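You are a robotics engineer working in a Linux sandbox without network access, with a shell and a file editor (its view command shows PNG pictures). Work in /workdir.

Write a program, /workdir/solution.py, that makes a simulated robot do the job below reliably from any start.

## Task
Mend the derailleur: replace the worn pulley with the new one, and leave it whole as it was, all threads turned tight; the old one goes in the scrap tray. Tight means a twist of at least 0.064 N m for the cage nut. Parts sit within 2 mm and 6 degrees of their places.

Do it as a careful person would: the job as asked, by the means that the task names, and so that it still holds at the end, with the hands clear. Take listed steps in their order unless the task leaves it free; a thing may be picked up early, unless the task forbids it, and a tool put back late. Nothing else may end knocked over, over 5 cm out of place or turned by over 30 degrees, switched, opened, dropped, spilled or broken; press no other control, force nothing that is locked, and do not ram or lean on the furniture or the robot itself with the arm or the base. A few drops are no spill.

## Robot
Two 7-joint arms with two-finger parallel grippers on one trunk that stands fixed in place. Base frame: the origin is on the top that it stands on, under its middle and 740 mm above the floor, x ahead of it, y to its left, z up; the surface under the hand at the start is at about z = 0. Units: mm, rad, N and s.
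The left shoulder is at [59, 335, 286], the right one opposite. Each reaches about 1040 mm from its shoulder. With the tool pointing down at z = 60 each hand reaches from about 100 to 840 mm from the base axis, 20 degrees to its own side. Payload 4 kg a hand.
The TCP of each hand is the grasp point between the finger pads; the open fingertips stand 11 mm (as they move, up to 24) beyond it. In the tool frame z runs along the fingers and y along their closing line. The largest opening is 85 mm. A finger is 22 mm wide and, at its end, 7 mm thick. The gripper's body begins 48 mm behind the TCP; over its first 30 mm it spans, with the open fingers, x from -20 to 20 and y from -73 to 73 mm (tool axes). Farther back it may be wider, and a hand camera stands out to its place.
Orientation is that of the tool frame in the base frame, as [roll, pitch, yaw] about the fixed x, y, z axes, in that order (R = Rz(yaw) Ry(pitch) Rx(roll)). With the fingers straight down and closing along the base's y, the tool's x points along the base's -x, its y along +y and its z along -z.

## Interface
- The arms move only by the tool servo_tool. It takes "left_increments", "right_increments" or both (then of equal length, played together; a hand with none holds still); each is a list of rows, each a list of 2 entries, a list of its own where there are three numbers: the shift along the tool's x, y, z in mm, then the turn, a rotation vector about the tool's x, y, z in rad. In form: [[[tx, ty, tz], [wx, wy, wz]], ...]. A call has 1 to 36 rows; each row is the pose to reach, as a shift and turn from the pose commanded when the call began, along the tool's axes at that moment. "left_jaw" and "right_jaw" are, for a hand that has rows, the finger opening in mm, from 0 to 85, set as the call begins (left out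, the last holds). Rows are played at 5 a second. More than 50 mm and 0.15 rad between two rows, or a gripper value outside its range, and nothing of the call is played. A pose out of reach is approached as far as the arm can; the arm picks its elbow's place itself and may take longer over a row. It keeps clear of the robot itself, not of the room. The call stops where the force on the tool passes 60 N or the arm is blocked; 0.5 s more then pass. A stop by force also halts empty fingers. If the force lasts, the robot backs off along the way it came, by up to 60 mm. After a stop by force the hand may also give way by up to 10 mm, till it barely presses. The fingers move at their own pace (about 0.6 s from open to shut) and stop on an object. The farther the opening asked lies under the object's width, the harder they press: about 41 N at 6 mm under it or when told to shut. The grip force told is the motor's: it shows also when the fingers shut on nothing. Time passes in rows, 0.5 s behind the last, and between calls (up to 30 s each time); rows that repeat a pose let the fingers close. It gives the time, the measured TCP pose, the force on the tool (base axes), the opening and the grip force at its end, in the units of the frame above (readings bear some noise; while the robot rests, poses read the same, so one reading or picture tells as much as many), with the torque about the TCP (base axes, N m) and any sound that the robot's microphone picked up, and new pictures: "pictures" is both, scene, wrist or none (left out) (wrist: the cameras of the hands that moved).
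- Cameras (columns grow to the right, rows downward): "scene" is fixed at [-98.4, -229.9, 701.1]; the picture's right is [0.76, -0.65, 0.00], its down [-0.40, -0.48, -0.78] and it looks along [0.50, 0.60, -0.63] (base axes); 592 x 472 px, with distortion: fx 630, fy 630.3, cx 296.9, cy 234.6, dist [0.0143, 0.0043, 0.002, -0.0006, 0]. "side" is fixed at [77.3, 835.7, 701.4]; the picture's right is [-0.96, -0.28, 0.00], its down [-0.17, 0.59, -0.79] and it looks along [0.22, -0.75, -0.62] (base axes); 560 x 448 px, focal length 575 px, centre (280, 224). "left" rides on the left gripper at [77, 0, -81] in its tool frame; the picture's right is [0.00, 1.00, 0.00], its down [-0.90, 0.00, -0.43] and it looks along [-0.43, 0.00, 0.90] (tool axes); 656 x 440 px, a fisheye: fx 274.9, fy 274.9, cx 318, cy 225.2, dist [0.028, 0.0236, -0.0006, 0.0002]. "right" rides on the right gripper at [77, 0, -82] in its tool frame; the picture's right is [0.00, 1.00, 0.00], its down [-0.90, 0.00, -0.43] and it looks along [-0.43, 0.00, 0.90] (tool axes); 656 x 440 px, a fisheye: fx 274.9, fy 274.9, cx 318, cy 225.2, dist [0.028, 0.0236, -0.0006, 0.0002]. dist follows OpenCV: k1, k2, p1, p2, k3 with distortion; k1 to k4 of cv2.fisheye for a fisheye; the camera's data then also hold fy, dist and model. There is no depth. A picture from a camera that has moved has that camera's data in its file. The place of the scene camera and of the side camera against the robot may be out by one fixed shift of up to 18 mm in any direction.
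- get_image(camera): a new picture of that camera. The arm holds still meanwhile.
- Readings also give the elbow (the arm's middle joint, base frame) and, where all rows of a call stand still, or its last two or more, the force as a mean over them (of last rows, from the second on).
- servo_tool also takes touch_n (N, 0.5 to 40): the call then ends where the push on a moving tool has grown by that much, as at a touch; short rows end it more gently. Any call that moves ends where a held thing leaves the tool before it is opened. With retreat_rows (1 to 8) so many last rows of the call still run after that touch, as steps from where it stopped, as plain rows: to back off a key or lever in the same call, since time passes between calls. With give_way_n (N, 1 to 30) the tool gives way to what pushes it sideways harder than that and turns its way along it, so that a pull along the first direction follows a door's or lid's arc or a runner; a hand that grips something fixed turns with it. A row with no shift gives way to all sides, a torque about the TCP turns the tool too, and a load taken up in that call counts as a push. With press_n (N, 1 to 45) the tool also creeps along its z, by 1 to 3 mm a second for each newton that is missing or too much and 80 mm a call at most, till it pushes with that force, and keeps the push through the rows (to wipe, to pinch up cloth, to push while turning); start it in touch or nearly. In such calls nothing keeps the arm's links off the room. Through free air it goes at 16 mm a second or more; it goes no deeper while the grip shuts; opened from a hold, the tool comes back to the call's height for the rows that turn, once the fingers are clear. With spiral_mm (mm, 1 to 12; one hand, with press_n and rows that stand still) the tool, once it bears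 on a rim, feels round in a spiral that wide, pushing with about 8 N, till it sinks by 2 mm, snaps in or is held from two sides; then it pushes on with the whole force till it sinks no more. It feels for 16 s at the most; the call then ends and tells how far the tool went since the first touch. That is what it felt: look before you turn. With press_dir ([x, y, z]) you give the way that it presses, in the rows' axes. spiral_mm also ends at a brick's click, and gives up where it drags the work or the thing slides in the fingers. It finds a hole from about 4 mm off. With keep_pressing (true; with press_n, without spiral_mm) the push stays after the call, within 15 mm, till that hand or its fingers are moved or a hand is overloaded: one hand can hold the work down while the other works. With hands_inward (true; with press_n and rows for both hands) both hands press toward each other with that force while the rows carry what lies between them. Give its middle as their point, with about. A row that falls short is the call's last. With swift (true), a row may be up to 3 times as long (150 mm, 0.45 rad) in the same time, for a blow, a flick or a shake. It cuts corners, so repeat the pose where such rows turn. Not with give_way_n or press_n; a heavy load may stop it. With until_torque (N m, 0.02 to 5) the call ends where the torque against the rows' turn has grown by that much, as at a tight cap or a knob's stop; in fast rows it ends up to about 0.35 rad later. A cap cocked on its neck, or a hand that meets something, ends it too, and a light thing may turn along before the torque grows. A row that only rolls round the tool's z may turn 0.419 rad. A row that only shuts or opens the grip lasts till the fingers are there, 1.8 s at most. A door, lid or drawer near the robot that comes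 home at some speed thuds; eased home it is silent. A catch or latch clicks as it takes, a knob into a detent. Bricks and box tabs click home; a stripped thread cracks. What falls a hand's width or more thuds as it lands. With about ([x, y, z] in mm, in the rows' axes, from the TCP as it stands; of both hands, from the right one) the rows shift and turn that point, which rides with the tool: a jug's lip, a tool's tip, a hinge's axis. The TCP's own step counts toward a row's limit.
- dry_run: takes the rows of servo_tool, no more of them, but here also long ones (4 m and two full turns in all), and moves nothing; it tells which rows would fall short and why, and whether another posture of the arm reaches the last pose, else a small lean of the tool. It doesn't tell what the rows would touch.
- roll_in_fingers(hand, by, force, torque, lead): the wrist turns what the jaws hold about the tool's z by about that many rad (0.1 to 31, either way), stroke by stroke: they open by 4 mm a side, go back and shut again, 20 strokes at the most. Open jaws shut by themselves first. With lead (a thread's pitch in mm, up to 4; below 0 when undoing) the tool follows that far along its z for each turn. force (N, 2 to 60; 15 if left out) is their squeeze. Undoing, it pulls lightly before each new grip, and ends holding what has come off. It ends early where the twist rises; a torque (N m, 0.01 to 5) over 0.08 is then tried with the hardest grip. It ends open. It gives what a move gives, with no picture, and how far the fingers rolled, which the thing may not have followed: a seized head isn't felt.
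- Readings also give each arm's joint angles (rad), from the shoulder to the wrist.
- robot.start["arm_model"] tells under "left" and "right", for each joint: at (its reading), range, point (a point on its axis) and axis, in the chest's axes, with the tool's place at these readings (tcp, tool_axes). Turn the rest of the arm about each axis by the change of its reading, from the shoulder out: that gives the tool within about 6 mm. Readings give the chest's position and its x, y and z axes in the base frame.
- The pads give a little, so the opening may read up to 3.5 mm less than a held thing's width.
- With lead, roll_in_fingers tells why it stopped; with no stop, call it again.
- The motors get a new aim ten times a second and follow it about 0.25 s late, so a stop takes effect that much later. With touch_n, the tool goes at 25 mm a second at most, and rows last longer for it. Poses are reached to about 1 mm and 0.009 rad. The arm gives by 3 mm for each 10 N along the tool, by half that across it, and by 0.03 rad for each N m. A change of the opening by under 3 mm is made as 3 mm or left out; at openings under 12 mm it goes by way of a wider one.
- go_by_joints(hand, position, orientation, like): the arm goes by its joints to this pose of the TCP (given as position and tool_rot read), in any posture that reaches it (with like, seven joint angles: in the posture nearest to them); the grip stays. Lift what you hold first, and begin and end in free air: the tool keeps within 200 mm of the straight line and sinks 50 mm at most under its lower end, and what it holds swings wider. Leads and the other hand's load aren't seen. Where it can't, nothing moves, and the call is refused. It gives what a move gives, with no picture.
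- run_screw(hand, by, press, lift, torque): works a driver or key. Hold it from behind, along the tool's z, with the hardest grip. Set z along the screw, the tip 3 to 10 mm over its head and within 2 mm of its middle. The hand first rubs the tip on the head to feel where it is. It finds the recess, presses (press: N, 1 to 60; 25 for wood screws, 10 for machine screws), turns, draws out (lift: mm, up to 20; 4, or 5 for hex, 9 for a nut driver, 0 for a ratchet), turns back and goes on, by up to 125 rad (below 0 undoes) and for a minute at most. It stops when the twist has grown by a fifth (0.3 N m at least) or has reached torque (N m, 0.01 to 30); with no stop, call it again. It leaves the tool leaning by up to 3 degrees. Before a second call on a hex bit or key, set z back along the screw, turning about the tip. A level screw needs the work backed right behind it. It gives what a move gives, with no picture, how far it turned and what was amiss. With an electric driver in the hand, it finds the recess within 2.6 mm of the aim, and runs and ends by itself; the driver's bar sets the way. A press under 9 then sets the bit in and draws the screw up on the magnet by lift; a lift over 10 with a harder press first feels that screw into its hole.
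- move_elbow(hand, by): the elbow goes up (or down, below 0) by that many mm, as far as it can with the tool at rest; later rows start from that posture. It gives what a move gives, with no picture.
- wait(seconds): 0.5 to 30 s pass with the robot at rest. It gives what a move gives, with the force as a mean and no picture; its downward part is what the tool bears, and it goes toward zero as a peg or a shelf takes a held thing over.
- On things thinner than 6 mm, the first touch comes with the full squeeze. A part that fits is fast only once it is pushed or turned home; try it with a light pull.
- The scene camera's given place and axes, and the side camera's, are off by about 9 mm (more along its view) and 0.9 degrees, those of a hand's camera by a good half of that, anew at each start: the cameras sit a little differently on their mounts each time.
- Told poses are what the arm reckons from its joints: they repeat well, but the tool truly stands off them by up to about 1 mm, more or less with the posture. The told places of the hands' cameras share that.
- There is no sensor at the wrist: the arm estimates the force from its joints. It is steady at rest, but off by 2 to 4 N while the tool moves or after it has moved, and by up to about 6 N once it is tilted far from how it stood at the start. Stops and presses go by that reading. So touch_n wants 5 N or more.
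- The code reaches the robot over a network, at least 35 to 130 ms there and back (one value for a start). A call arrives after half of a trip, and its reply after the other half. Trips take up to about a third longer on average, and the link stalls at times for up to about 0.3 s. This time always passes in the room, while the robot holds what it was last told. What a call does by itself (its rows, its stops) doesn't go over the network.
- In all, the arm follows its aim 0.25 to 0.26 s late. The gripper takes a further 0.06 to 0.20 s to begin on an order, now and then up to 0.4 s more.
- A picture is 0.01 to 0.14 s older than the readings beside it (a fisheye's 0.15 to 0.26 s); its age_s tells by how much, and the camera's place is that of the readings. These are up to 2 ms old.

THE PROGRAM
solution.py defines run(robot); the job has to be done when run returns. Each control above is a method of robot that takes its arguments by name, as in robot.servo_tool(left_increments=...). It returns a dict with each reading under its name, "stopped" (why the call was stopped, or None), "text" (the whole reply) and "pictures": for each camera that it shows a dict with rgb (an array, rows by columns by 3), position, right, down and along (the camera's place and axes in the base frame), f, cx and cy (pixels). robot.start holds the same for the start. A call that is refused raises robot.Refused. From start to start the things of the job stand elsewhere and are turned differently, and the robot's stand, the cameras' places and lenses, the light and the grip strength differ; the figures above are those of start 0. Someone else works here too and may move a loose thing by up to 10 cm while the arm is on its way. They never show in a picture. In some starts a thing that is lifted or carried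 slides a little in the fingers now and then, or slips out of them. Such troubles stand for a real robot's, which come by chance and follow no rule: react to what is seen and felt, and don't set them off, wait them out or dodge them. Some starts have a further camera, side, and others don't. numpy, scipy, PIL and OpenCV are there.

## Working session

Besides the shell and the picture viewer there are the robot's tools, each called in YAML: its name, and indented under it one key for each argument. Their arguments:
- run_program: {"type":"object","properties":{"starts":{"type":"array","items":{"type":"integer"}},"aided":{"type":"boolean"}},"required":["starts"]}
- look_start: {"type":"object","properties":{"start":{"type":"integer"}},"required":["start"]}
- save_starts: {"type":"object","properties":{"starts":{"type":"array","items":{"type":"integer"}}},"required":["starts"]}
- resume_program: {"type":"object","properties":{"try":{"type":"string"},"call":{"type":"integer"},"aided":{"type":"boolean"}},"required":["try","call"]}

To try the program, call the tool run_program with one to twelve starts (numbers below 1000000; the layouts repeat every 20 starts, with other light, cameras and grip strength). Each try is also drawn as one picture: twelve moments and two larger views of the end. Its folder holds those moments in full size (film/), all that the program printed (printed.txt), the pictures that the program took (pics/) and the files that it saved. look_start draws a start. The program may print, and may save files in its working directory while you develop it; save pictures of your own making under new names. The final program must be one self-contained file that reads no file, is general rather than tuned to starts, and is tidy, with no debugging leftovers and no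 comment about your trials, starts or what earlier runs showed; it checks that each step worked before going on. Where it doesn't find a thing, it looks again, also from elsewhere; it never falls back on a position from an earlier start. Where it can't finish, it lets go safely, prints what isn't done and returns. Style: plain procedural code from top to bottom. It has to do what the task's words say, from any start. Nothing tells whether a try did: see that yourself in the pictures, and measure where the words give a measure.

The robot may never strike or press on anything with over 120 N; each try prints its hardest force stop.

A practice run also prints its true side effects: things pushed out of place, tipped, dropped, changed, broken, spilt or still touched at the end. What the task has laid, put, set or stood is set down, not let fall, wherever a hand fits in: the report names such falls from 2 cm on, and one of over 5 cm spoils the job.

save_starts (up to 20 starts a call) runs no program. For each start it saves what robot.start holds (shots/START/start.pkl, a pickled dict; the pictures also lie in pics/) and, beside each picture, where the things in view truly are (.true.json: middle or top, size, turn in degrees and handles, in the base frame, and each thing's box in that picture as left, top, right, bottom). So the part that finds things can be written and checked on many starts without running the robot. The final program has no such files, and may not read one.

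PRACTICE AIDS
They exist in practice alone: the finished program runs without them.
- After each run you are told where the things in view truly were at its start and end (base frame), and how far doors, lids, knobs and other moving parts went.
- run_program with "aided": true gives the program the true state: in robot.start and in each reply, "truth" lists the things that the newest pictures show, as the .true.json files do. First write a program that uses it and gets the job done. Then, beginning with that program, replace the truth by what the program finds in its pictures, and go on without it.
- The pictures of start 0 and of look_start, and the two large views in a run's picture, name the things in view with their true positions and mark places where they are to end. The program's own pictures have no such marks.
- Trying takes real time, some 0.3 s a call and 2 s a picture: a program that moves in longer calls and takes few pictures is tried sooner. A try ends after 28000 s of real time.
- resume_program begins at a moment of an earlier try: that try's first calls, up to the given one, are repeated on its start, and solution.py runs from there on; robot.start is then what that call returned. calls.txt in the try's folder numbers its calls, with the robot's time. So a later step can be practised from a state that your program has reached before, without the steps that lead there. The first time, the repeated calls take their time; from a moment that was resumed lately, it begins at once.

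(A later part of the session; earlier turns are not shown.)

```bash
cd /workdir; ls; ls dev; wc dev/main.py; sed -n 1,420p dev/main.py
```

```text
dev
pics
runs
shots
solution.py
start0
build.py
cam.py
dbghead.py
fit0.py
grid.py
h0.npy
lg.sh
lib0.py
lib1.py
m_left0.png
m_left1.png
m_right0.png
m_right1.png
m_scene0.png
m_scene1.png
main.py
main_v1.py
mont.py
o1.png
o2.png
resume.py
summ.py
t1.py
t2.py
t3.py
t4.py
t5.py
t6.py
  946  5493 42717 dev/main.py
"""Replace the worn pulley of the derailleur, with the left arm and its hand camera.

Lengths are in mm and angles in rad. A part's place is the middle of its underside.
"""
from itertools import islice
from types import SimpleNamespace

import cv2
import numpy as np
from scipy import ndimage
from scipy.optimize import least_squares
from scipy.spatial.transform import Rotation
#DBGHEAD

# Sizes of the work. Levels count from the top of the outer cage plate.
PLATE_OVER_TABLE = 93.6
STAND_LEVEL, BOARD_LEVEL, STUD_LEVEL = -64.6, -84.1, 9.0
STAND_HALF, TRAY_HALF = (64.7, 54.8), (55.0, 50.0)
TRAY_RIM, TRAY_FLOOR = 25.0, 4.0
STUD_OFFSET = 32.0
THREAD_LENGTH, THREAD_PITCH = 5.0, 0.8
THREAD_TURN = 2 * np.pi * THREAD_LENGTH / THREAD_PITCH

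# How the arm works.
TRAVEL_LEVEL, SURVEY_LEVEL, SEARCH_HEIGHT = 52.0, 165.0, 320.0
CAMERA = np.array([77.0, 0.0, -81.0])
WRIST_BEHIND_TCP, NEAREST_WRIST = 310.0, 256.0
TIP_GAP, NUT_GAP = 0.4, 1.3
TOUCH = 6.0
STROKE = 4 * np.pi / 3
TIGHT = 0.15


class Failed(Exception):
    """A step that could not be done."""


class Lost(Exception):
    """The held part has left the fingers."""


# ---------------------------------------------------------------- geometry

def at(xy, z):
    return np.array([xy[0], xy[1], z], float)


def turned(points, angle):
    """Points of the plane, turned about the origin."""
    c, s = np.cos(angle), np.sin(angle)
    return np.asarray(points, float) @ np.array([[c, s], [-s, c]])


def nearest(angle, period, wanted):
    """The angle, changed by whole periods so that it lies nearest to the wanted one."""
    return angle + period * np.round((wanted - angle) / period)


def down(yaw, lean=0.0):
    """Tool axes with the fingers down, leaning about their closing line."""
    return Rotation.from_euler("ZY", [yaw, -lean]).as_matrix() @ np.diag([-1.0, 1.0, -1.0])


def tip_length(opening):
    """How far the fingertips stand beyond the TCP."""
    return np.sqrt(57.5 ** 2 - (opening / 2 - 5.5) ** 2) - 33.8


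def ring(radius, x=0.0):
    """An outline holds a row for each edge point: x, y, the outward normal, and two depths (see sunk)."""
    angles = np.linspace(0, 2 * np.pi, max(16, int(2 * np.pi * radius)), endpoint=False)
    normals = np.c_[np.cos(angles), np.sin(angles)]
    return np.c_[normals * radius + [x, 0], normals, 0 * normals]


def edge(a, b, step=1.0):
    a, b = np.array(a, float), np.array(b, float)
    length = np.linalg.norm(b - a)
    count = max(1, round(length / step))
    points = a + np.outer((np.arange(count) + 0.5) / count, b - a)
    return np.c_[points, np.tile(turned((b - a) / length, -np.pi / 2), (count, 1)), 0 * points]


def sunk(outline, upper, lower):
    """A wall between two depths under the top: its lower edge is the one seen where it faces the camera."""
    return outline + [0, 0, 0, 0, upper, lower]


def rectangle(half, corner):
    x, y = half
    return np.vstack([edge((s * (x - corner), s * y), (-s * (x - corner), s * y), 2.0) for s in (1, -1)]
                     + [edge((s * x, -s * (y - corner)), (s * x, s * (y - corner)), 2.0) for s in (1, -1)])


def turned_outline(outline, angle):
    return np.c_[turned(outline[:, :2], angle), turned(outline[:, 2:4], angle), outline[:, 4:]]


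def repeated(outline, count):
    return np.vstack([turned_outline(outline, 2 * np.pi * k / count) for k in range(count)])


def describe_parts():
    """Each outline lies so that the fingers close along its y; that repeats with the period."""
    def part(name, outline, least, period, thick, width, seat, half):
        return SimpleNamespace(name=name, outline=outline, least=least, period=period, thick=thick, width=width,
                               seat=seat, half=half, stud=None, place=None, turn=0.0)

    nut = np.vstack([repeated(edge((2.9, 6), (-2.9, 6)), 6), ring(2.8)])
    end = ring(11.9, STUD_OFFSET)
    plate = sunk(repeated(np.vstack([end[end[:, 0] > 24], edge((22, 7.8), (-22, 7.8))]), 2), 0, 4)
    tooth = np.vstack([edge((2.7, 18.6), (1.3, 22.0)), edge((1, 22.3), (-1, 22.3)),
                       edge((-1.3, 22.0), (-2.7, 18.6)), edge((-3.4, 17.9), (-6.8, 16.9))])
    hub = np.vstack([ring(15.6), ring(6.1), ring(4.3)])
    return SimpleNamespace(
        nuts=[part(name + " cage nut", nut, 0.55, np.pi / 3, 9.0, 12.0, 0.0, 7.0) for name in ("first", "second")],
        plate=part("cage plate", plate, 0.45, np.pi, 4.0, 15.8, -4.0, 44.0),
        shield=part("dust shield", np.vstack([sunk(ring(11.8), 0.3, 2.5), ring(4.3)]), 0.4, None, 3.6, 23.0, -8.0, 12.0),
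        worn=part("worn pulley", hub, 0.35, None, 8.0, 44.0, -16.0, 23.0),
        new=part("new pulley", np.vstack([sunk(repeated(tooth, 11), 1.7, 6.3), hub]), 0.35, np.pi / 11, 8.0, 43.7, -16.0, 23.0))


# ---------------------------------------------------------------- pictures

def view_of(picture, mount):
    """A hand picture with its camera's pose, put right by the mount's shift and turn."""
    axes = np.array([picture["right"], picture["down"], picture["along"]], float)
    return SimpleNamespace(picture=picture, eye=picture["position"] + mount[:3] @ axes,
                           axes=Rotation.from_rotvec(mount[3:]).as_matrix() @ axes)


def project(view, points):
    lens = view.picture
    q = (points - view.eye) @ view.axes.T
    radius = np.hypot(q[..., 0], q[..., 1]) + 1e-9
    angle = np.arctan2(radius, q[..., 2])
    scale = angle * np.polyval([*lens["dist"][3::-1], 1.0], angle ** 2) / radius
    return np.stack([lens["cx"] + lens["f"] * scale * q[..., 0], lens["cy"] + lens["fy"] * scale * q[..., 1]], -1)


def top_view(view, middle, half, grain):
    """The picture laid on the level plane through middle; rows run along x, columns along y."""
    steps = np.arange(-half, half + grain / 2, grain)
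    x, y = np.meshgrid(steps, steps, indexing="ij")
    pixels = project(view, middle + np.stack([x, y, 0 * x], -1)).astype(np.float32)
    return cv2.remap(view.picture["rgb"], pixels[..., 0], pixels[..., 1], cv2.INTER_CUBIC).astype(np.float32)


def match(view, outline, guess, search, turns=(0.0,), grain=0.25, tone=lambda image: np.sqrt(image + 4)):
    """Fit an outline to the edges on the level plane through guess. The score runs from 0 to 1."""
    half = np.ceil(np.hypot(outline[:, 0], outline[:, 1]).max() + 2 * outline[:, 5].max() + search + 10 * grain)
    image = tone(top_view(view, guess, half, grain))
    gx, gy = (4 * ndimage.gaussian_filter(image, (1.2, 1.2, 0), order=order) for order in ((1, 0, 0), (0, 1, 0)))
    tensor = [(gx * gx).sum(2), (gx * gy).sum(2), (gy * gy).sum(2)]

    def across(xx, xy, yy, nx, ny):
        return np.sqrt(np.maximum(xx * nx * nx + 2 * xy * nx * ny + yy * ny * ny, 0))

    def as_seen(angle):
        points = turned_outline(outline, angle)
        slant = (view.eye[:2] - guess[:2] - points[:, :2]) / (view.eye[2] - guess[2])
        depth = np.where((slant * points[:, 2:4]).sum(1) > 0, points[:, 5], points[:, 4])
        return points[:, :2] + np.clip(slant, -2, 2) * depth[:, None], points[:, 2:4]

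    strengths = [across(*tensor, np.cos(a), np.sin(a)) for a in np.arange(16) * np.pi / 16]
    votes = [np.maximum(strengths[k] - strengths[k - 8], 0) for k in range(16)]
    votes = [vote ** 2 / (vote ** 2 + 0.7) for vote in votes]
    reach, score = int(search / grain), -1.0
    for angle in turns:
        xy, normals = as_seen(angle)
        cells = np.round((xy + half) / grain).astype(int)
        ways = np.round(np.arctan2(normals[:, 1], normals[:, 0]) * 16 / np.pi).astype(int) % 16
        total = sum(votes[k][i - reach:i + reach + 1, j - reach:j + reach + 1] for (i, j), k in zip(cells, ways))
        if total.max() / len(xy) > score:
            score, turn = total.max() / len(xy), angle
            shift = (np.array(np.unravel_index(total.argmax(), total.shape)) - reach) * grain

    offsets = np.arange(-4, 4.1, 0.5) * grain
    for _ in range(4):
        xy, normals = as_seen(turn)
        cells = (xy[:, None] + shift + normals[:, None] * offsets[:, None] + half) / grain
        profile = across(*(ndimage.map_coordinates(t, [cells[..., 0], cells[..., 1]], order=1) for t in tensor),
                         normals[:, :1], normals[:, 1:])
        peak = np.clip(profile.argmax(1), 1, len(offsets) - 2)
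        before, top, after = (profile[np.arange(len(xy)), peak + k] for k in (-1, 0, 1))
        good = (top >= before) & (top >= after)
        gaps = offsets[peak] + good * 0.25 * grain * (before - after) / np.minimum(before - 2 * top + after, -1e-6)
        slopes = np.c_[normals, xy[:, 0] * normals[:, 1] - xy[:, 1] * normals[:, 0]]
        step = np.zeros(3)
        for _ in range(5):
            weights = good * top / (top + 1) / (1 + ((gaps - slopes @ step) / grain) ** 2)
            step = np.linalg.solve((slopes.T * weights) @ slopes + 1e-3 * np.eye(3), slopes.T @ (weights * gaps))
        shift, turn = shift + step[:2], turn + step[2]
    dbg_fit(top_view(view, guess, half, grain), (as_seen(turn)[0] + shift + half) / grain, score, guess + at(shift, 0), turn) #DBG
    return SimpleNamespace(place=guess + at(shift, 0), turn=turn, score=score)


def turns_of(part):
    """The turns at which a part's outline has to be tried."""
    if part.period is None:
        return [0.0]
    whole = 2 * part.period if part.period < 0.5 else part.period
    return np.linspace(0, whole, int(whole * part.half / 0.5), endpoint=False)


def yellowness(image):
    r, g, b = np.moveaxis(image, -1, 0)
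    return (np.minimum(r, g) - b - np.abs(r - g) / 2) / (r + g + 30)


def yellow_tone(image):
    """Shows the stand's outline without the shading on its bevel."""
    return 50 * np.clip(yellowness(ndimage.gaussian_filter(image, (1, 1, 0))), 0.04, 0.2)[..., None]


def redness(image):
    r, g, b = np.moveaxis(image, -1, 0)
    return (r - np.maximum(g, b)) / (r + g + 30)


def blueness(image):
    r, g, b = np.moveaxis(image, -1, 0)
    return (b - r) / (r + b + 30)


def patches(view, colour, least, middle, half, area):
    """The middles of the patches of one colour that cover about this area, the largest first."""
    mask = ndimage.gaussian_filter(colour(top_view(view, middle, half, 2.0)), 1.0) > least
    count, _, stats, centres = cv2.connectedComponentsWithStats(mask.astype(np.uint8))
    found = [k for k in range(1, count) if 0.25 * area < 4 * stats[k, 4] < 1.8 * area]
    found.sort(key=lambda k: -stats[k, 4])
    return [middle + at(2 * centres[k][::-1] - half, 0) for k in found[:10]]


def rectangles(view, colour, least, middle, half, size, corner):
    """The coloured rectangles of this size in a picture, the best fit first."""
    fits = [match(view, rectangle(size, corner), guess, 35, np.arange(0, np.pi, 0.03), 1.5)
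            for guess in patches(view, colour, least, middle, half, 4 * size[0] * size[1])]
    return sorted((fit for fit in fits if fit.score > 0.6), key=lambda fit: -fit.score)


def crossing(view_a, a, view_b, b):
    """Where the two cameras' lines of sight through a and b meet, and by how much they miss."""
    rays = np.array([a - view_a.eye, view_b.eye - b]).T
    along = np.linalg.lstsq(rays, view_b.eye - view_a.eye, rcond=None)[0]
    near_a, near_b = view_a.eye + along[0] * rays[:, 0], view_b.eye - along[1] * rays[:, 1]
    return (near_a + near_b) / 2, np.linalg.norm(near_a - near_b)


# ---------------------------------------------------------------- the arm

def measured(job, hand="left"):
    return (np.array(job.reading[hand + "_position"], float),
            Rotation.from_euler("xyz", job.reading[hand + "_tool_rot"]).as_matrix())


def opening(job):
    return job.reading["left_gripper_width"]


def easy_yaw(job, xy):
    """The yaw at which the wrist is in the middle of its range: the camera faces away from the shoulder."""
    return np.arctan2(xy[1] - job.shoulder[1], xy[0] - job.shoulder[0]) - np.pi


def yaw_and_lean(job):
    yaw = np.arctan2(-job.R[0, 1], job.R[1, 1])
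    return nearest(yaw, 2 * np.pi, easy_yaw(job, job.p)), np.arcsin(-job.R[2, 0])


def reachable(job, p, R):
    return NEAREST_WRIST < np.linalg.norm(p - WRIST_BEHIND_TCP * R[:, 2] - job.shoulder) < 680


def note(job, reading):
    """Keep a reading, and notice when a held part has gone."""
    job.reading = reading
    dbg_reading(job) #DBG
    if job.held and (opening(job) < job.held.part.width / 2 or "left the tool" in (reading["stopped"] or "")):
        job.held = None
        job.p, job.R = measured(job)
        raise Lost()


def servo(job, rows, jaw=None, **options):
    """Play rows and keep track of the commanded pose. Gives the reason of a stop, or None."""
    if jaw is not None:
        options["left_jaw"] = float(jaw)
    rows = [[[float(v) for v in half] for half in row] for row in rows]
    reading = job.robot.servo_tool(left_increments=rows, **options)
    job.p, job.R = job.p + job.R @ rows[-1][0], job.R @ Rotation.from_rotvec(rows[-1][1]).as_matrix()
    note(job, reading)
    if reading["stopped"] or "press_n" in options or "out of reach" in reading["text"]:
        job.p, job.R = measured(job)
    return reading["stopped"]


def move(job, p, yaw=None, lean=None, step=30.0, **options):
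    """Go along a straight line. Gives the reason of a stop, or None."""
    start, (yaw0, lean0) = job.p, yaw_and_lean(job)
    yaw, lean = yaw0 if yaw is None else yaw, lean0 if lean is None else lean
    count = int(max(np.linalg.norm(p - start) / step, np.hypot(yaw - yaw0, lean - lean0) / 0.13)) + 1
    for shares in np.array_split(np.arange(1, count + 1) / count, (count + 21) // 22):
        rows = [[job.R.T @ (start + t * (p - start) - job.p),
                 Rotation.from_matrix(job.R.T @ down(yaw0 + t * (yaw - yaw0), lean0 + t * (lean - lean0))).as_rotvec()]
                for t in shares]
        stopped = servo(job, rows, **options)
        if stopped:
            return stopped
    return None


def feel(job, z, step=1.0, force=TOUCH):
    """Go up or down to a height, but stop at a touch. Tells whether there was one."""
    return bool(move(job, at(job.p, z), step=step, touch_n=force))


def set_jaw(job, jaw):
    servo(job, [[[0, 0, 0], [0, 0, 0]]], jaw)


def fly(job, p, yaw, lean=0.0, jaw=None):
    """Rise clear of the work and go to a pose at least that high."""
    p = at(p, max(p[2], job.level + TRAVEL_LEVEL))
    if job.p[2] < job.level + TRAVEL_LEVEL - 2 and move(job, at(job.p, job.level + TRAVEL_LEVEL), step=20):
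        raise Failed("the hand was stopped while rising")
    if move(job, p, yaw, lean, jaw=jaw):
        raise Failed("the hand was stopped on its way")
    job.p, job.R = p, down(yaw, lean)
    note(job, job.robot.go_by_joints(hand="left", position=p.tolist(), like=list(job.reading["left_joint angles"]),
                                     orientation=Rotation.from_matrix(job.R).as_euler("xyz").tolist()))


def look(job):
    """A picture from the hand, once it has come to rest."""
    for _ in range(6):
        p, R = measured(job)
        note(job, job.robot.wait(seconds=0.5))
        if np.linalg.norm(measured(job)[0] - p) < 0.15 and np.abs(measured(job)[1] - R).max() < 0.0015:
            break
    reply = job.robot.get_image(camera="left")
    dbg_picture(job, reply) #DBG
    return view_of(reply["pictures"]["left"], job.mount)


def look_at(job, target, yaw, height=None, jaw=None):
    """Look at a point from above, leaning the tool only where the arm is short of room."""
    height = height or job.level + TRAVEL_LEVEL
    for lean in np.arange(0, 0.61, 0.05):
        R = down(yaw, lean)
        sight = R @ [-0.17, 0.0, 1.0]
        p = target - R @ CAMERA
        p = p + sight * (height - p[2]) / sight[2]
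        if reachable(job, p, R):
            fly(job, p, yaw, lean, jaw)
            return look(job)
    return None


def rest_right_arm(job):
    """Take the idle hand to its own side, above everything on the table."""
    p, R = measured(job, "right")
    shift = R.T @ (np.array([330.0, min(p[1], -400.0), 400.0]) - p)
    count = int(np.linalg.norm(shift) / 35) + 1
    note(job, job.robot.servo_tool(right_increments=[[(shift * k / count).tolist(), [0, 0, 0]]
                                                     for k in range(1, count + 1)]))


# ---------------------------------------------------------------- finding the work

def stud_place(job, stud, level):
    """A point on the upright through a point of the stand."""
    return at(job.stand.place[:2] + turned(stud, job.stand.turn), job.level + level)


def find_stand(job):
    """Find the yellow stand from high up; it has to show at the same place from two viewpoints."""
    table = np.array([400.0, 200.0, job.level + STAND_LEVEL])
    view = view_of(job.robot.start["pictures"]["left"], job.mount)
    yaw = -np.pi / 2
    for spot in ((340, 300), (340, 0), (340, 550), (500, 150), (500, 450), None):
        for first in rectangles(view, yellowness, 0.1, table, 520, STAND_HALF, 4):
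            closer = look_at(job, first.place, yaw, SEARCH_HEIGHT, jaw=85)
            for second in rectangles(closer, yellowness, 0.1, first.place, 120, STAND_HALF, 4) if closer else []:
                if np.linalg.norm(second.place - first.place) < 25 and abs(np.sin(second.turn - first.turn)) < 0.08:
                    second.turn = nearest(second.turn, np.pi, easy_yaw(job, second.place) + 0.55 * np.pi)
                    job.stand = second
                    return
        if spot:
            fly(job, at(spot, SEARCH_HEIGHT), yaw, jaw=85)
            view = look(job)
    raise Failed("the derailleur's stand was not found")


def sight_nuts(job, view):
    """The tops of both nuts in a picture, or None."""
    stand = match(view, rectangle(STAND_HALF, 4), job.stand.place, 20, job.stand.turn + np.arange(-0.08, 0.09, 0.02), 1.0)
    nut = job.parts.nuts[0]
    fits = [match(view, nut.outline, at(stand.place[:2] + turned([x, 0], stand.turn), job.level + STUD_LEVEL), 5,
                  turns_of(nut)) for x in (-STUD_OFFSET, STUD_OFFSET)]
    spacing = np.linalg.norm(fits[0].place - fits[1].place) / (2 * STUD_OFFSET)
    return [fit.place for fit in fits] if min(fit.score for fit in fits) > nut.least and abs(spacing - 1) < 0.1 else None


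def calibrate(job):
    """Learn the height of the plate, how the camera sits on the hand and where the studs are."""
    middle, yaw = at(job.stand.place, job.level + STUD_LEVEL), job.stand.turn
    round_about = np.sign(easy_yaw(job, middle) - yaw) * np.pi / 2
    sightings = []
    for aside, higher, quarter in ((40, 40, 0), (0, 0, 2), (0, 0, 1), (-40, 0, 0), (0, 0, 0)):
        view = look_at(job, middle + at(turned([0, aside], yaw), 0), yaw + quarter * round_about,
                       job.level + TRAVEL_LEVEL + higher)
        tops = view and sight_nuts(job, view)
        if tops:
            sightings.append((view.picture, project(view, np.array(tops)), quarter))
            guess = np.array(tops)[:, :2]
    if len(sightings) < 4:
        raise Failed("the cage nuts were not seen")

    fly(job, at(guess.mean(0), 0), yaw, jaw=0)
```

```bash
cd /workdir; sed -n 420,946p dev/main.py
```

```text
    fly(job, at(guess.mean(0), 0), yaw, jaw=0)
    higher = land(job, job.level + tip_length(0))
    if abs(higher) > 6:
        raise Failed("the cage plate was not felt between the nuts")
    job.level += higher

    def misfit(values):
        tops = np.c_[values[6:].reshape(2, 2), np.full(2, job.level + STUD_LEVEL)]
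        errors = [(project(view_of(picture, values[:6]), tops) - pixels).ravel() for picture, pixels, _ in sightings]
        return np.concatenate(errors + [values[:3] / 15, values[3:6] / 0.03])

    solved = least_squares(misfit, np.r_[np.zeros(6), guess.ravel()], loss="soft_l1", f_scale=0.5,
                           x_scale=[1, 1, 1, 0.005, 0.005, 0.005, 1, 1, 1, 1])
    dbg("calibrated", job.level, solved.x.round(4), solved.fun.round(1)) #DBG
    if np.median(np.abs(solved.fun)) > 1.0:
        raise Failed("the camera's pictures of the nuts do not agree")
    job.mount = solved.x[:6]

    view = sight_stand(job, jaw=85)
    studs = turned(solved.x[6:].reshape(2, 2) - job.stand.place[:2], -job.stand.turn)
    reds = [hub_redness(view, stud_place(job, stud, job.parts.worn.seat + job.parts.worn.thick)) for stud in studs]
    dbg("studs", studs, reds) #DBG
    if abs(reds[0] - reds[1]) < 0.06:
        raise Failed("the worn pulley could not be told from the good one")
    parts, studs = job.parts, studs[np.argsort(reds)]
    parts.worn.stud = parts.new.stud = parts.shield.stud = parts.nuts[0].stud = studs[0]
    parts.nuts[1].stud, parts.plate.stud = studs[1], studs.mean(0)


def hub_redness(view, top):
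    """How red a pulley is in the band that shows round its shield."""
    steps = np.arange(-18, 18.1, 0.5)
    radius = np.hypot(*np.meshgrid(steps, steps))
    return np.median(redness(top_view(view, top, 18, 0.5))[(radius > 13.5) & (radius < 17.5)])


def sight_stand(job, jaw=None):
    """Measure the loose stand anew, always from the same side. Gives the picture."""
    outline = rectangle(STAND_HALF, 4)
    for _ in range(4):
        before = job.stand
        view = look_at(job, at(before.place, job.level - 12), before.turn, jaw=jaw)
        if view is None:
            break
        rough = match(view, outline, at(before.place, job.level + STAND_LEVEL), 12,
                      before.turn + np.arange(-0.1, 0.11, 0.02), 1.0)
        fine = match(view, outline, rough.place, 2, [rough.turn], 0.5, yellow_tone)
        if fine.score < 0.45:
            find_stand(job)
            job.stand.turn = nearest(job.stand.turn, np.pi, before.turn)
            continue
        job.stand = fine
        if np.linalg.norm(fine.place[:2] - before.place[:2]) < 4:
            return view
    raise Failed("the stand could not be measured")


def surveys(job):
    """Pictures of the board from one viewpoint after another."""
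    for spot in ((-40, 0), (130, 0), (-160, 0), (60, -90), (-60, -90), (60, 40)):
        view = look_at(job, stud_place(job, spot, BOARD_LEVEL), job.stand.turn, job.level + SURVEY_LEVEL)
        if view:
            yield view


def map_board(job, view):
    """Mark, in mm cells along the base's axes, where the board round the stand is bare."""
    middle = at(job.stand.place, job.level + BOARD_LEVEL)
    image = np.log(top_view(view, middle, 260, 1.0) + 8)
    grey = image.mean(2)
    gx, gy = (ndimage.gaussian_filter(grey, 1.3, order=order) for order in ((1, 0), (0, 1)))
    xx, xy, yy = (ndimage.gaussian_filter(v, 2.0) for v in (gx * gx, gx * gy, gy * gy))
    cornered = np.sqrt(np.maximum((xx + yy) / 2 - np.hypot((xx - yy) / 2, xy), 0))
    tint = ndimage.gaussian_filter(image - grey[..., None], (1.5, 1.5, 0))
    x, y = np.indices(grey.shape) - 260
    near = (np.hypot(x, y) > 90) & (np.hypot(x, y) < 125)
    off_colour = np.linalg.norm(tint - np.median(tint[near], 0), axis=2)
    bare = (cornered < 3.5 * np.median(cornered[near])) & (np.hypot(gx, gy) < 0.07) & (off_colour < 0.1)
    labels = ndimage.label(ndimage.binary_opening(bare, iterations=3))[0]
    board = labels == np.bincount(labels[near & (labels > 0)], minlength=1).argmax()
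    bare = board & (labels > 0)
    hull = cv2.convexHull(np.argwhere(ndimage.binary_opening(bare, iterations=12)).astype(np.float32))
    job.board = SimpleNamespace(corner=middle[:2] - 260, bare=bare, hull=hull)
    dbg_image("board", np.hstack([np.exp(image), np.exp(image) * (0.3 + 0.7 * job.board.bare[..., None])])) #DBG


def find_tray(job):
    rim = job.level + BOARD_LEVEL + TRAY_RIM
    for view in surveys(job):
        trays = rectangles(view, blueness, 0.12, at(job.stand.place, rim), 340, TRAY_HALF, 12)
        if trays and trays[0].score > 0.75:
            job.tray = trays[0]
            return
    raise Failed("the scrap tray was not found")


def inside(box, half, xy):
    return bool(np.all(np.abs(turned(xy[:2] - box.place[:2], -box.turn)) < half))


def sight_line(view, point, z):
    """The point at height z that shows at the same pixel."""
    return view.eye + (point - view.eye) * (z - view.eye[2]) / (point[2] - view.eye[2])


def on_ground(job, view, point, thick):
    """The top of a part that shows at this point and lies on the stand, the tray, the board or the table."""
    board = job.level + BOARD_LEVEL
    for box, half, z in ((job.stand, STAND_HALF, job.level + STAND_LEVEL), (job.tray, TRAY_HALF, board + TRAY_FLOOR)):
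        if inside(box, half, sight_line(view, point, z + thick)):
            return sight_line(view, point, z + thick)
    top = sight_line(view, point, board + thick)
    on_board = cv2.pointPolygonTest(job.board.hull, tuple(top[:2] - job.board.corner), True) > -12
    return top if on_board else sight_line(view, point, job.level - PLATE_OVER_TABLE + thick)


def changes(job, view, earlier):
    """The middles of the patches in which two pictures of the board differ, the strongest first."""
    middle = at(job.stand.place, job.level + BOARD_LEVEL + 4)
    now, then = (np.log(ndimage.gaussian_filter(top_view(v, middle, 300, 1.0), (1, 1, 0)) + 15) for v in (view, earlier))
    light = cv2.medianBlur(np.clip(128 + 100 * (now - then), 0, 255).astype(np.uint8), 71)
    now -= (light - 128.0) / 100
    window = np.ones((5, 5), np.uint8)
    change = np.maximum(np.maximum(now - cv2.dilate(then, window), cv2.erode(then, window) - now), 0).max(2)
    labels, count = ndimage.label(ndimage.binary_closing(change > 0.12, iterations=2))
    dbg_image("change", np.hstack([np.exp(now), np.repeat(change[..., None], 3, 2) * 600])) #DBG
    found = [np.argwhere(labels == k + 1) for k in np.argsort(-ndimage.sum(change, labels, np.arange(count) + 1))[:25]]
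    return [middle + at(cells.mean(0) - 300, 0) for cells in found if len(cells) > 30]


def search_for(job, part):
    """Look over the board for a loose part, and note its place. Tells whether it was found."""
    parts = job.parts
    others = [other for other in (*parts.nuts, parts.plate, parts.shield, parts.worn, parts.new)
              if other is not part and other.place is not None]
    for view in surveys(job):
        earlier = min(job.pictures, key=lambda old: np.linalg.norm(old.eye - view.eye))
        guesses = changes(job, view, earlier) if part is not parts.new else patches(
            view, redness, 0.15, at(job.stand.place, job.level + BOARD_LEVEL + 12), 300, 1200)
        cage = project(view, np.array([stud_place(job, nut.stud, -6) for nut in parts.nuts]))
        fits = [match(view, part.outline, on_ground(job, view, guess, part.thick), 6 + part.half / 4, turns_of(part), 0.5)
                for guess in guesses if np.linalg.norm(project(view, guess) - cage, axis=1).min() > 20]
        fits = [fit for fit in fits if fit.score > part.least
                and all(np.linalg.norm(fit.place[:2] - other.place[:2]) > 9 for other in others)]
        if fits:
            best = max(fits, key=lambda fit: fit.score)
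            part.place, part.turn = best.place - [0, 0, part.thick], best.turn
            return True
    return False


def clearance(job, p, R, jaw, tray=True):
    """How far the hand at this pose stays from the derailleur, its stand and the tray."""
    blocks = [((-11, 11), jaw / 2 + 8, tip_length(jaw)), ((-13, 13), jaw / 2 + 22, -8), ((-20, 20), 73, -48),
              ((45, 100), 24, -62)]
    hand = p + np.array([[x, y, z] for xs, side, z in blocks for x in np.linspace(*xs, 3)
                         for y in np.linspace(-side, side, 5)]) @ R.T
    boxes = [(job.stand, STAND_HALF, job.level + STAND_LEVEL), (job.stand, (58, 46), job.level + STUD_LEVEL)]
    if tray and job.tray:
        boxes.append((job.tray, TRAY_HALF, job.tray.place[2]))
    return min(np.maximum((np.abs(turned(hand[:, :2] - box.place[:2], -box.turn)) - half).max(1), hand[:, 2] - top).min()
               for box, half, top in boxes)


def footprint(part, yaw, margin):
    """The cells that a part and the open fingers cover."""
    cells = turned(np.moveaxis(np.indices((121, 121)) - 60, 0, -1), -yaw)
    x, y = np.abs(cells[..., 0]) - margin, np.abs(cells[..., 1]) - margin
    return ((x < part.half) & (y < max(12, part.width / 2)) | (x < 11) & (y < part.width / 2 + 12)).astype(np.uint8)


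def free_spot(job, part, lean):
    """A bare spot of the board, near the stand, where the hand has room. It counts as taken from then on."""
    z = job.level + BOARD_LEVEL
    for margin in (8, 5, 2):
        for yaw in job.stand.turn + np.array([0, -np.pi / 2, -np.pi / 4]):
            shape = footprint(part, yaw, margin)
            cells = np.argwhere(cv2.erode(job.board.bare.astype(np.uint8), shape, borderValue=0)[::2, ::2]) * 2
            away = np.linalg.norm(cells + job.board.corner - job.stand.place[:2], axis=1)
            for cell in cells[np.argsort(away)]:
                place, R = at(cell + job.board.corner, z), down(yaw, lean)
                p = place - R[:, 2] * (tip_length(part.width) + TIP_GAP)
                if reachable(job, p, R) and clearance(job, p, R, part.width + 12) > 12:
                    taken = np.zeros(job.board.bare.shape, np.uint8)
                    taken[tuple(cell)] = 1
                    job.board.bare &= cv2.dilate(taken, footprint(part, yaw, 0)) == 0
                    return place, nearest(yaw, 2 * np.pi, easy_yaw(job, place))
    raise Failed("there is no free spot for the " + part.name)


# ---------------------------------------------------------------- handling the parts

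def wide(part):
    """The opening with which the fingers go round a part; for the shield they must stay over the pulley's hub."""
    return part.width + (5.5 if part.name == "dust shield" else 9)


def grip_point(part, place, R):
    """The TCP with the fingertips just above a part's underside."""
    return place + [0, 0, NUT_GAP if "nut" in part.name else TIP_GAP] - R[:, 2] * tip_length(part.width)


def descend(job, z):
    """Go down to a height, the last of the way slowly. Tells whether the way was free."""
    return not (feel(job, z + 4, step=4) or feel(job, z)) and measured(job)[0][2] < z + 1.2


def land(job, z):
    """Go down to a touch that is expected at a height. Gives how far above that height it came."""
    feel(job, z + 4, step=4) or feel(job, z - 10)
    return measured(job)[0][2] - z


def grip(job, part, place):
    """Shut the fingers on a part and note how it sits in them. Tells whether they hold it."""
    set_jaw(job, 0)
    if abs(opening(job) - part.width) > 2.5:
        set_jaw(job, wide(part))
        return False
    p, R = measured(job)
    job.held = SimpleNamespace(part=part, offset=R.T @ (place - p) * [1, 0, 1], R=R, lean=yaw_and_lean(job)[1])
    dbg("gripped", part.name, (R.T @ (place - p)).round(2)) #DBG
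    return True


def sits_well(job, view):
    """Measure the held part between the fingers. Tells whether it still sits as it was gripped."""
    held, (p, R) = job.held, measured(job)
    back = held.R @ R.T
    as_gripped = SimpleNamespace(picture=view.picture, eye=back @ (view.eye - p), axes=view.axes @ back.T)
    top = held.R @ held.offset + [0, 0, held.part.thick]
    yaw = np.arctan2(-held.R[0, 1], held.R[1, 1])
    seen = match(as_gripped, held.part.outline, top, 6, turns_of(held.part) if held.part is job.parts.new else [yaw])
    shift = turned((seen.place - top)[:2], -yaw)
    dbg("in hand", held.part.name, shift.round(2), seen.score) #DBG
    if seen.score < 0.7 * held.part.least or np.abs(shift).max() > 2.2:
        return False
    held.offset[1] += shift[1]
    return True


def release(job):
    part, job.held = job.held.part, None
    set_jaw(job, wide(part))
    feel(job, job.p[2] + 12, step=4, force=10)


def carry(job, place, yaw):
    """Bring the held part over a place. Gives the TCP's height with the part down on it."""
    p = place - down(yaw, job.held.lean) @ job.held.offset
    fly(job, p, yaw, job.held.lean)
    return p[2]


def park(job):
    """Set the held part down on the bare board."""
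    part = job.held.part
    for _ in range(4):
        place, yaw = free_spot(job, part, job.held.lean)
        z = carry(job, place, yaw)
        sits_well(job, look(job)) #DBG
        move(job, at(job.p, z + 36), step=20)
        if -3.5 < land(job, z) < 7:
            p, R = measured(job)
            dbg("park", part.name, place, p[2] - z) #DBG
            part.place, part.turn = at(p + R @ job.held.offset, place[2]), yaw
            release(job)
            return True
    raise Failed("the " + part.name + " could not be set down")


def choose_grip(job, part):
    """The yaw and the least lean at which the hand reaches a loose part and stays clear."""
    easy = easy_yaw(job, part.place)
    period = part.period or np.pi / 12
    yaws = nearest(part.turn, period, easy) + period * np.arange(-24, 25)
    yaws = sorted(yaws[np.abs(yaws - easy) < 2.7], key=lambda yaw: abs(yaw - job.stand.turn))
    for lean in np.arange(0, 0.61, 0.05):
        for yaw in yaws:
            R = down(yaw, lean)
            p = grip_point(part, part.place, R)
            if reachable(job, p, R) and clearance(job, p, R, wide(part)) > 6:
                return yaw, lean
    raise Failed("the hand cannot get at the " + part.name)


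def pick_up(job, part):
    """Take a loose part, seen from two viewpoints just before. Tells whether the hand holds it."""
    top = part.place + [0, 0, part.thick]
    above = look_at(job, top, choose_grip(job, part)[0], jaw=wide(part) + 20)
    first = above and match(above, part.outline, top, 12, turns_of(part))
    if not first or first.score < part.least:
        return False
    part.place, part.turn = first.place - [0, 0, part.thick], first.turn
    yaw, lean = choose_grip(job, part)
    R = down(yaw, lean)
    p = grip_point(part, part.place, R)
    fly(job, p, yaw, lean)
    move(job, p + [0, 0, 42], step=20)
    close = look(job)
    second = match(close, part.outline, first.place, 6, [first.turn])
    top, miss = crossing(above, first.place, close, second.place)
    dbg("crossing", part.name, first.place.round(2), top.round(2), miss, first.score, second.score) #DBG
    if second.score < 0.8 * part.least or miss > 1.5:
        return False

    raised = top[2] - first.place[2] > 4.5 or part.place[2] > job.level + BOARD_LEVEL + 5
    place = (sight_line(above, first.place, top[2]) if raised else first.place) - [0, 0, part.thick]
    p = grip_point(part, place, R)
    move(job, at(p, job.p[2]), jaw=wide(part))
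    corner = tip_length(wide(part)) * np.cos(lean) + 11 * np.sin(lean)
    ground = land(job, place[2] + corner)
    dbg("ground", ground) #DBG
    if ground > 3.5:
        return False
    if ground > -4.5:
        place[2] += ground
        p[2] = job.p[2] + NUT_GAP * (part in job.parts.nuts)
    move(job, at(job.p, p[2]), step=4)
    if not grip(job, part, place):
        return False
    feel(job, job.p[2] + 12, step=3, force=10)
    return True


def take_off(job, part):
    """Lift a part off its stud; a nut is unscrewed first. Tells whether the hand holds it."""
    dbg_check(job, "take_off", part) #DBG
    if part in job.parts.nuts:
        return unscrew(job, part)
    sight_stand(job, jaw=wide(part))
    place, yaw = stud_place(job, part.stud, part.seat), job.stand.turn
    p = grip_point(part, place, down(yaw))
    fly(job, p, yaw)
    in_place = abs(land(job, p[2] - TIP_GAP)) < 2.2 if part is job.parts.shield else descend(job, p[2])
    if not in_place or not grip(job, part, place):
        return False
    low = job.p
    if feel(job, low[2] + STUD_LEVEL - part.seat + 3, force=10):
        move(job, low, step=2)
        release(job)
        return False
    return True


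def get_hold_of(job, part):
    """Take a part from wherever it is. If it isn't there, look for it on the board and then on its stud."""
    for _ in range(6):
        if take_off(job, part) if part.place is None else pick_up(job, part):
            part.place = None
            return
        set_jaw(job, wide(part))
        if not search_for(job, part):
            part.place = None
    raise Failed("the " + part.name + " could not be taken")


def handle(job, part, put_down):
    """Take a part and put it down; begin anew if it slips out of the fingers on the way."""
    for _ in range(6):
        try:
            get_hold_of(job, part)
            if put_down(job):
                return
        except Lost:
            print("The " + part.name + " slipped out of the fingers.")
            set_jaw(job, wide(part))
            if not search_for(job, part):
                part.place = None
    raise Failed("the " + part.name + " could not be put in its place")


def put_on(job):
    """Lower the held part down its stud. One that has slid in the fingers or won't go on is set aside again."""
    part = job.held.part
    rest = part.seat + THREAD_LENGTH * (part in job.parts.nuts)
    for _ in range(2):
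        if not sits_well(job, sight_stand(job)):
            break
        z = carry(job, stud_place(job, part.stud, rest), job.stand.turn)
        feel(job, z + STUD_LEVEL - rest + 3, step=4) or feel(job, z - 9)
        dbg("put on", part.name, measured(job)[0][2] - z) #DBG
        for _ in range(2):
            if measured(job)[0][2] > z + 1.8:
                servo(job, [[[0, 0, 0], [0, 0, 0]]] * 2, press_n=8, spiral_mm=3, press_dir=(-job.R[2]).tolist())
                dbg("spiral", part.name, measured(job)[0][2] - z) #DBG
        if abs(measured(job)[0][2] - z) < 1.8:
            if part in job.parts.nuts:
                return screw_down(job, part)
            release(job)
            return True
        feel(job, z + STUD_LEVEL - rest + 3, step=2, force=10)
    park(job)
    return False


def spin(job, by, pitch=0.0, **options):
    """Roll the tool about its own axis; above 0 screws down, and the tool follows the thread."""
    count = int(np.ceil(abs(by) / 0.41889))
    return servo(job, [[[0, 0, pitch * angle / (2 * np.pi)], [0, 0, angle]]
                       for angle in by * np.arange(1, count + 1) / count], **options)


def unscrew(job, nut):
    """Turn a nut off, stroke by stroke, until it can be lifted. Tells whether the hand holds it."""
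    view = sight_stand(job, jaw=wide(nut))
    seen = match(view, nut.outline, stud_place(job, nut.stud, STUD_LEVEL), 2.5, turns_of(nut))
    if seen.score < 0.8 * nut.least:
        return False
    place = stud_place(job, nut.stud, nut.seat)
    yaw = nearest(seen.turn, nut.period, easy_yaw(job, place) - STROKE / 2)
    p = grip_point(nut, place, down(yaw))
    fly(job, p, yaw)
    if not descend(job, p[2]):
        return False
    needed = int(np.ceil(THREAD_TURN / STROKE))
    for stroke in range(1, needed + 5):
        set_jaw(job, 0)
        if abs(opening(job) - nut.width) > 2.5 or spin(job, -STROKE, THREAD_PITCH):
            return False
        if stroke >= needed:
            low = job.p
            if grip(job, nut, at(measured(job)[0], job.level + THREAD_LENGTH + 0.3)):
                if not feel(job, low[2] + 9, force=8):
                    return True
                job.held = None
                move(job, low, step=2)
        set_jaw(job, wide(nut))
        spin(job, STROKE)
    return False


def screw_down(job, nut):
    """Run the held nut down its thread, then tighten it by torque. Tells whether it is tight on its seat."""
    job.held = None
    last_yaw, turn = easy_yaw(job, job.p) - STROKE / 2, 0.0
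    while turn < THREAD_TURN - 1.5 * STROKE:
        set_jaw(job, 0)
        yaw = yaw_and_lean(job)[0]
        stopped = spin(job, yaw - last_yaw, THREAD_PITCH, until_torque=2 * TIGHT)
        turn += yaw - yaw_and_lean(job)[0]
        set_jaw(job, wide(nut))
        if stopped:
            break
        spin(job, -STROKE)
    for _ in range(6):
        note(job, job.robot.roll_in_fingers(hand="left", by=8, lead=THREAD_PITCH, torque=TIGHT, force=20))
        job.p, job.R = measured(job)
        turn += abs(job.reading["fingers rolled"])
        dbg("turned", turn) #DBG
        if "torque asked" in (job.reading["stopped"] or "") and abs(job.reading["fingers rolled"]) < 0.2:
            break
    else:
        raise Failed("the " + nut.name + " did not come tight")
    feel(job, job.p[2] + 14, step=4, force=10)
    return turn > THREAD_TURN - STROKE


def scrap(job):
    """Set the held pulley down in the middle of the tray."""
    part = job.held.part
    for _ in range(4):
        view = look_at(job, job.tray.place, job.stand.turn, job.level + TRAVEL_LEVEL + 30)
        tray = view and match(view, rectangle(TRAY_HALF, 12), job.tray.place, 12,
                              job.tray.turn + np.arange(-0.15, 0.16, 0.03), 1.0)
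        if not tray or tray.score < 0.7:
            find_tray(job)
            continue
        job.tray = tray
        sits_well(job, view) #DBG
        place = at(tray.place, job.level + BOARD_LEVEL + TRAY_FLOOR)
        easy = easy_yaw(job, place)
        yaws = nearest(tray.turn, np.pi / 2, easy) + np.pi / 2 * np.array([0, 1, -1])
        yaw = next((yaw for yaw in yaws
                    if clearance(job, grip_point(part, place, down(yaw)), down(yaw), wide(part), tray=False) > 8), None)
        if yaw is None:
            break
        z = carry(job, place, yaw)
        move(job, at(job.p, z + 45), step=20)
        if -2.8 < land(job, z) < 7:
            dbg("scrap", measured(job)[0][2] - z) #DBG
            part.place = place
            release(job)
            return True
    raise Failed("the worn pulley could not be laid in the tray")


def let_go(job):
    """Set down what is held, and take the hand up and away."""
    if job.held:
        park(job)
    set_jaw(job, min(opening(job) + 9, 85))
    move(job, at(job.p, max(job.p[2], job.level + SURVEY_LEVEL)), step=20)


def mend(job):
    parts = job.parts
    rest_right_arm(job)
    find_stand(job)
    calibrate(job)
    job.pictures = list(islice(surveys(job), 3))
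    map_board(job, job.pictures[0])
    find_tray(job)
    if not search_for(job, parts.new):
        raise Failed("the new pulley was not found")

    for part in (*parts.nuts, parts.plate, parts.shield):
        handle(job, part, park)
    handle(job, parts.worn, scrap)
    for part in (parts.new, parts.shield, parts.plate, *parts.nuts):
        dbg_check(job, "put_on", part) #DBG
        handle(job, part, put_on)
    sight_stand(job, jaw=85)


def run(robot):
    job = SimpleNamespace(robot=robot, reading=robot.start, parts=describe_parts(), mount=np.zeros(6),
                          shoulder=np.array([59.0, 335.0, 286.0]), level=PLATE_OVER_TABLE,
                          stand=None, tray=None, board=None, pictures=[], held=None)
    job.p, job.R = measured(job)
    try:
        mend(job)
        print("The derailleur is mended.")
    except (Failed, robot.Refused) as reason:
        print("Not finished:", repr(reason))
        dbg_failure(job) #DBG
    let_go(job)
```

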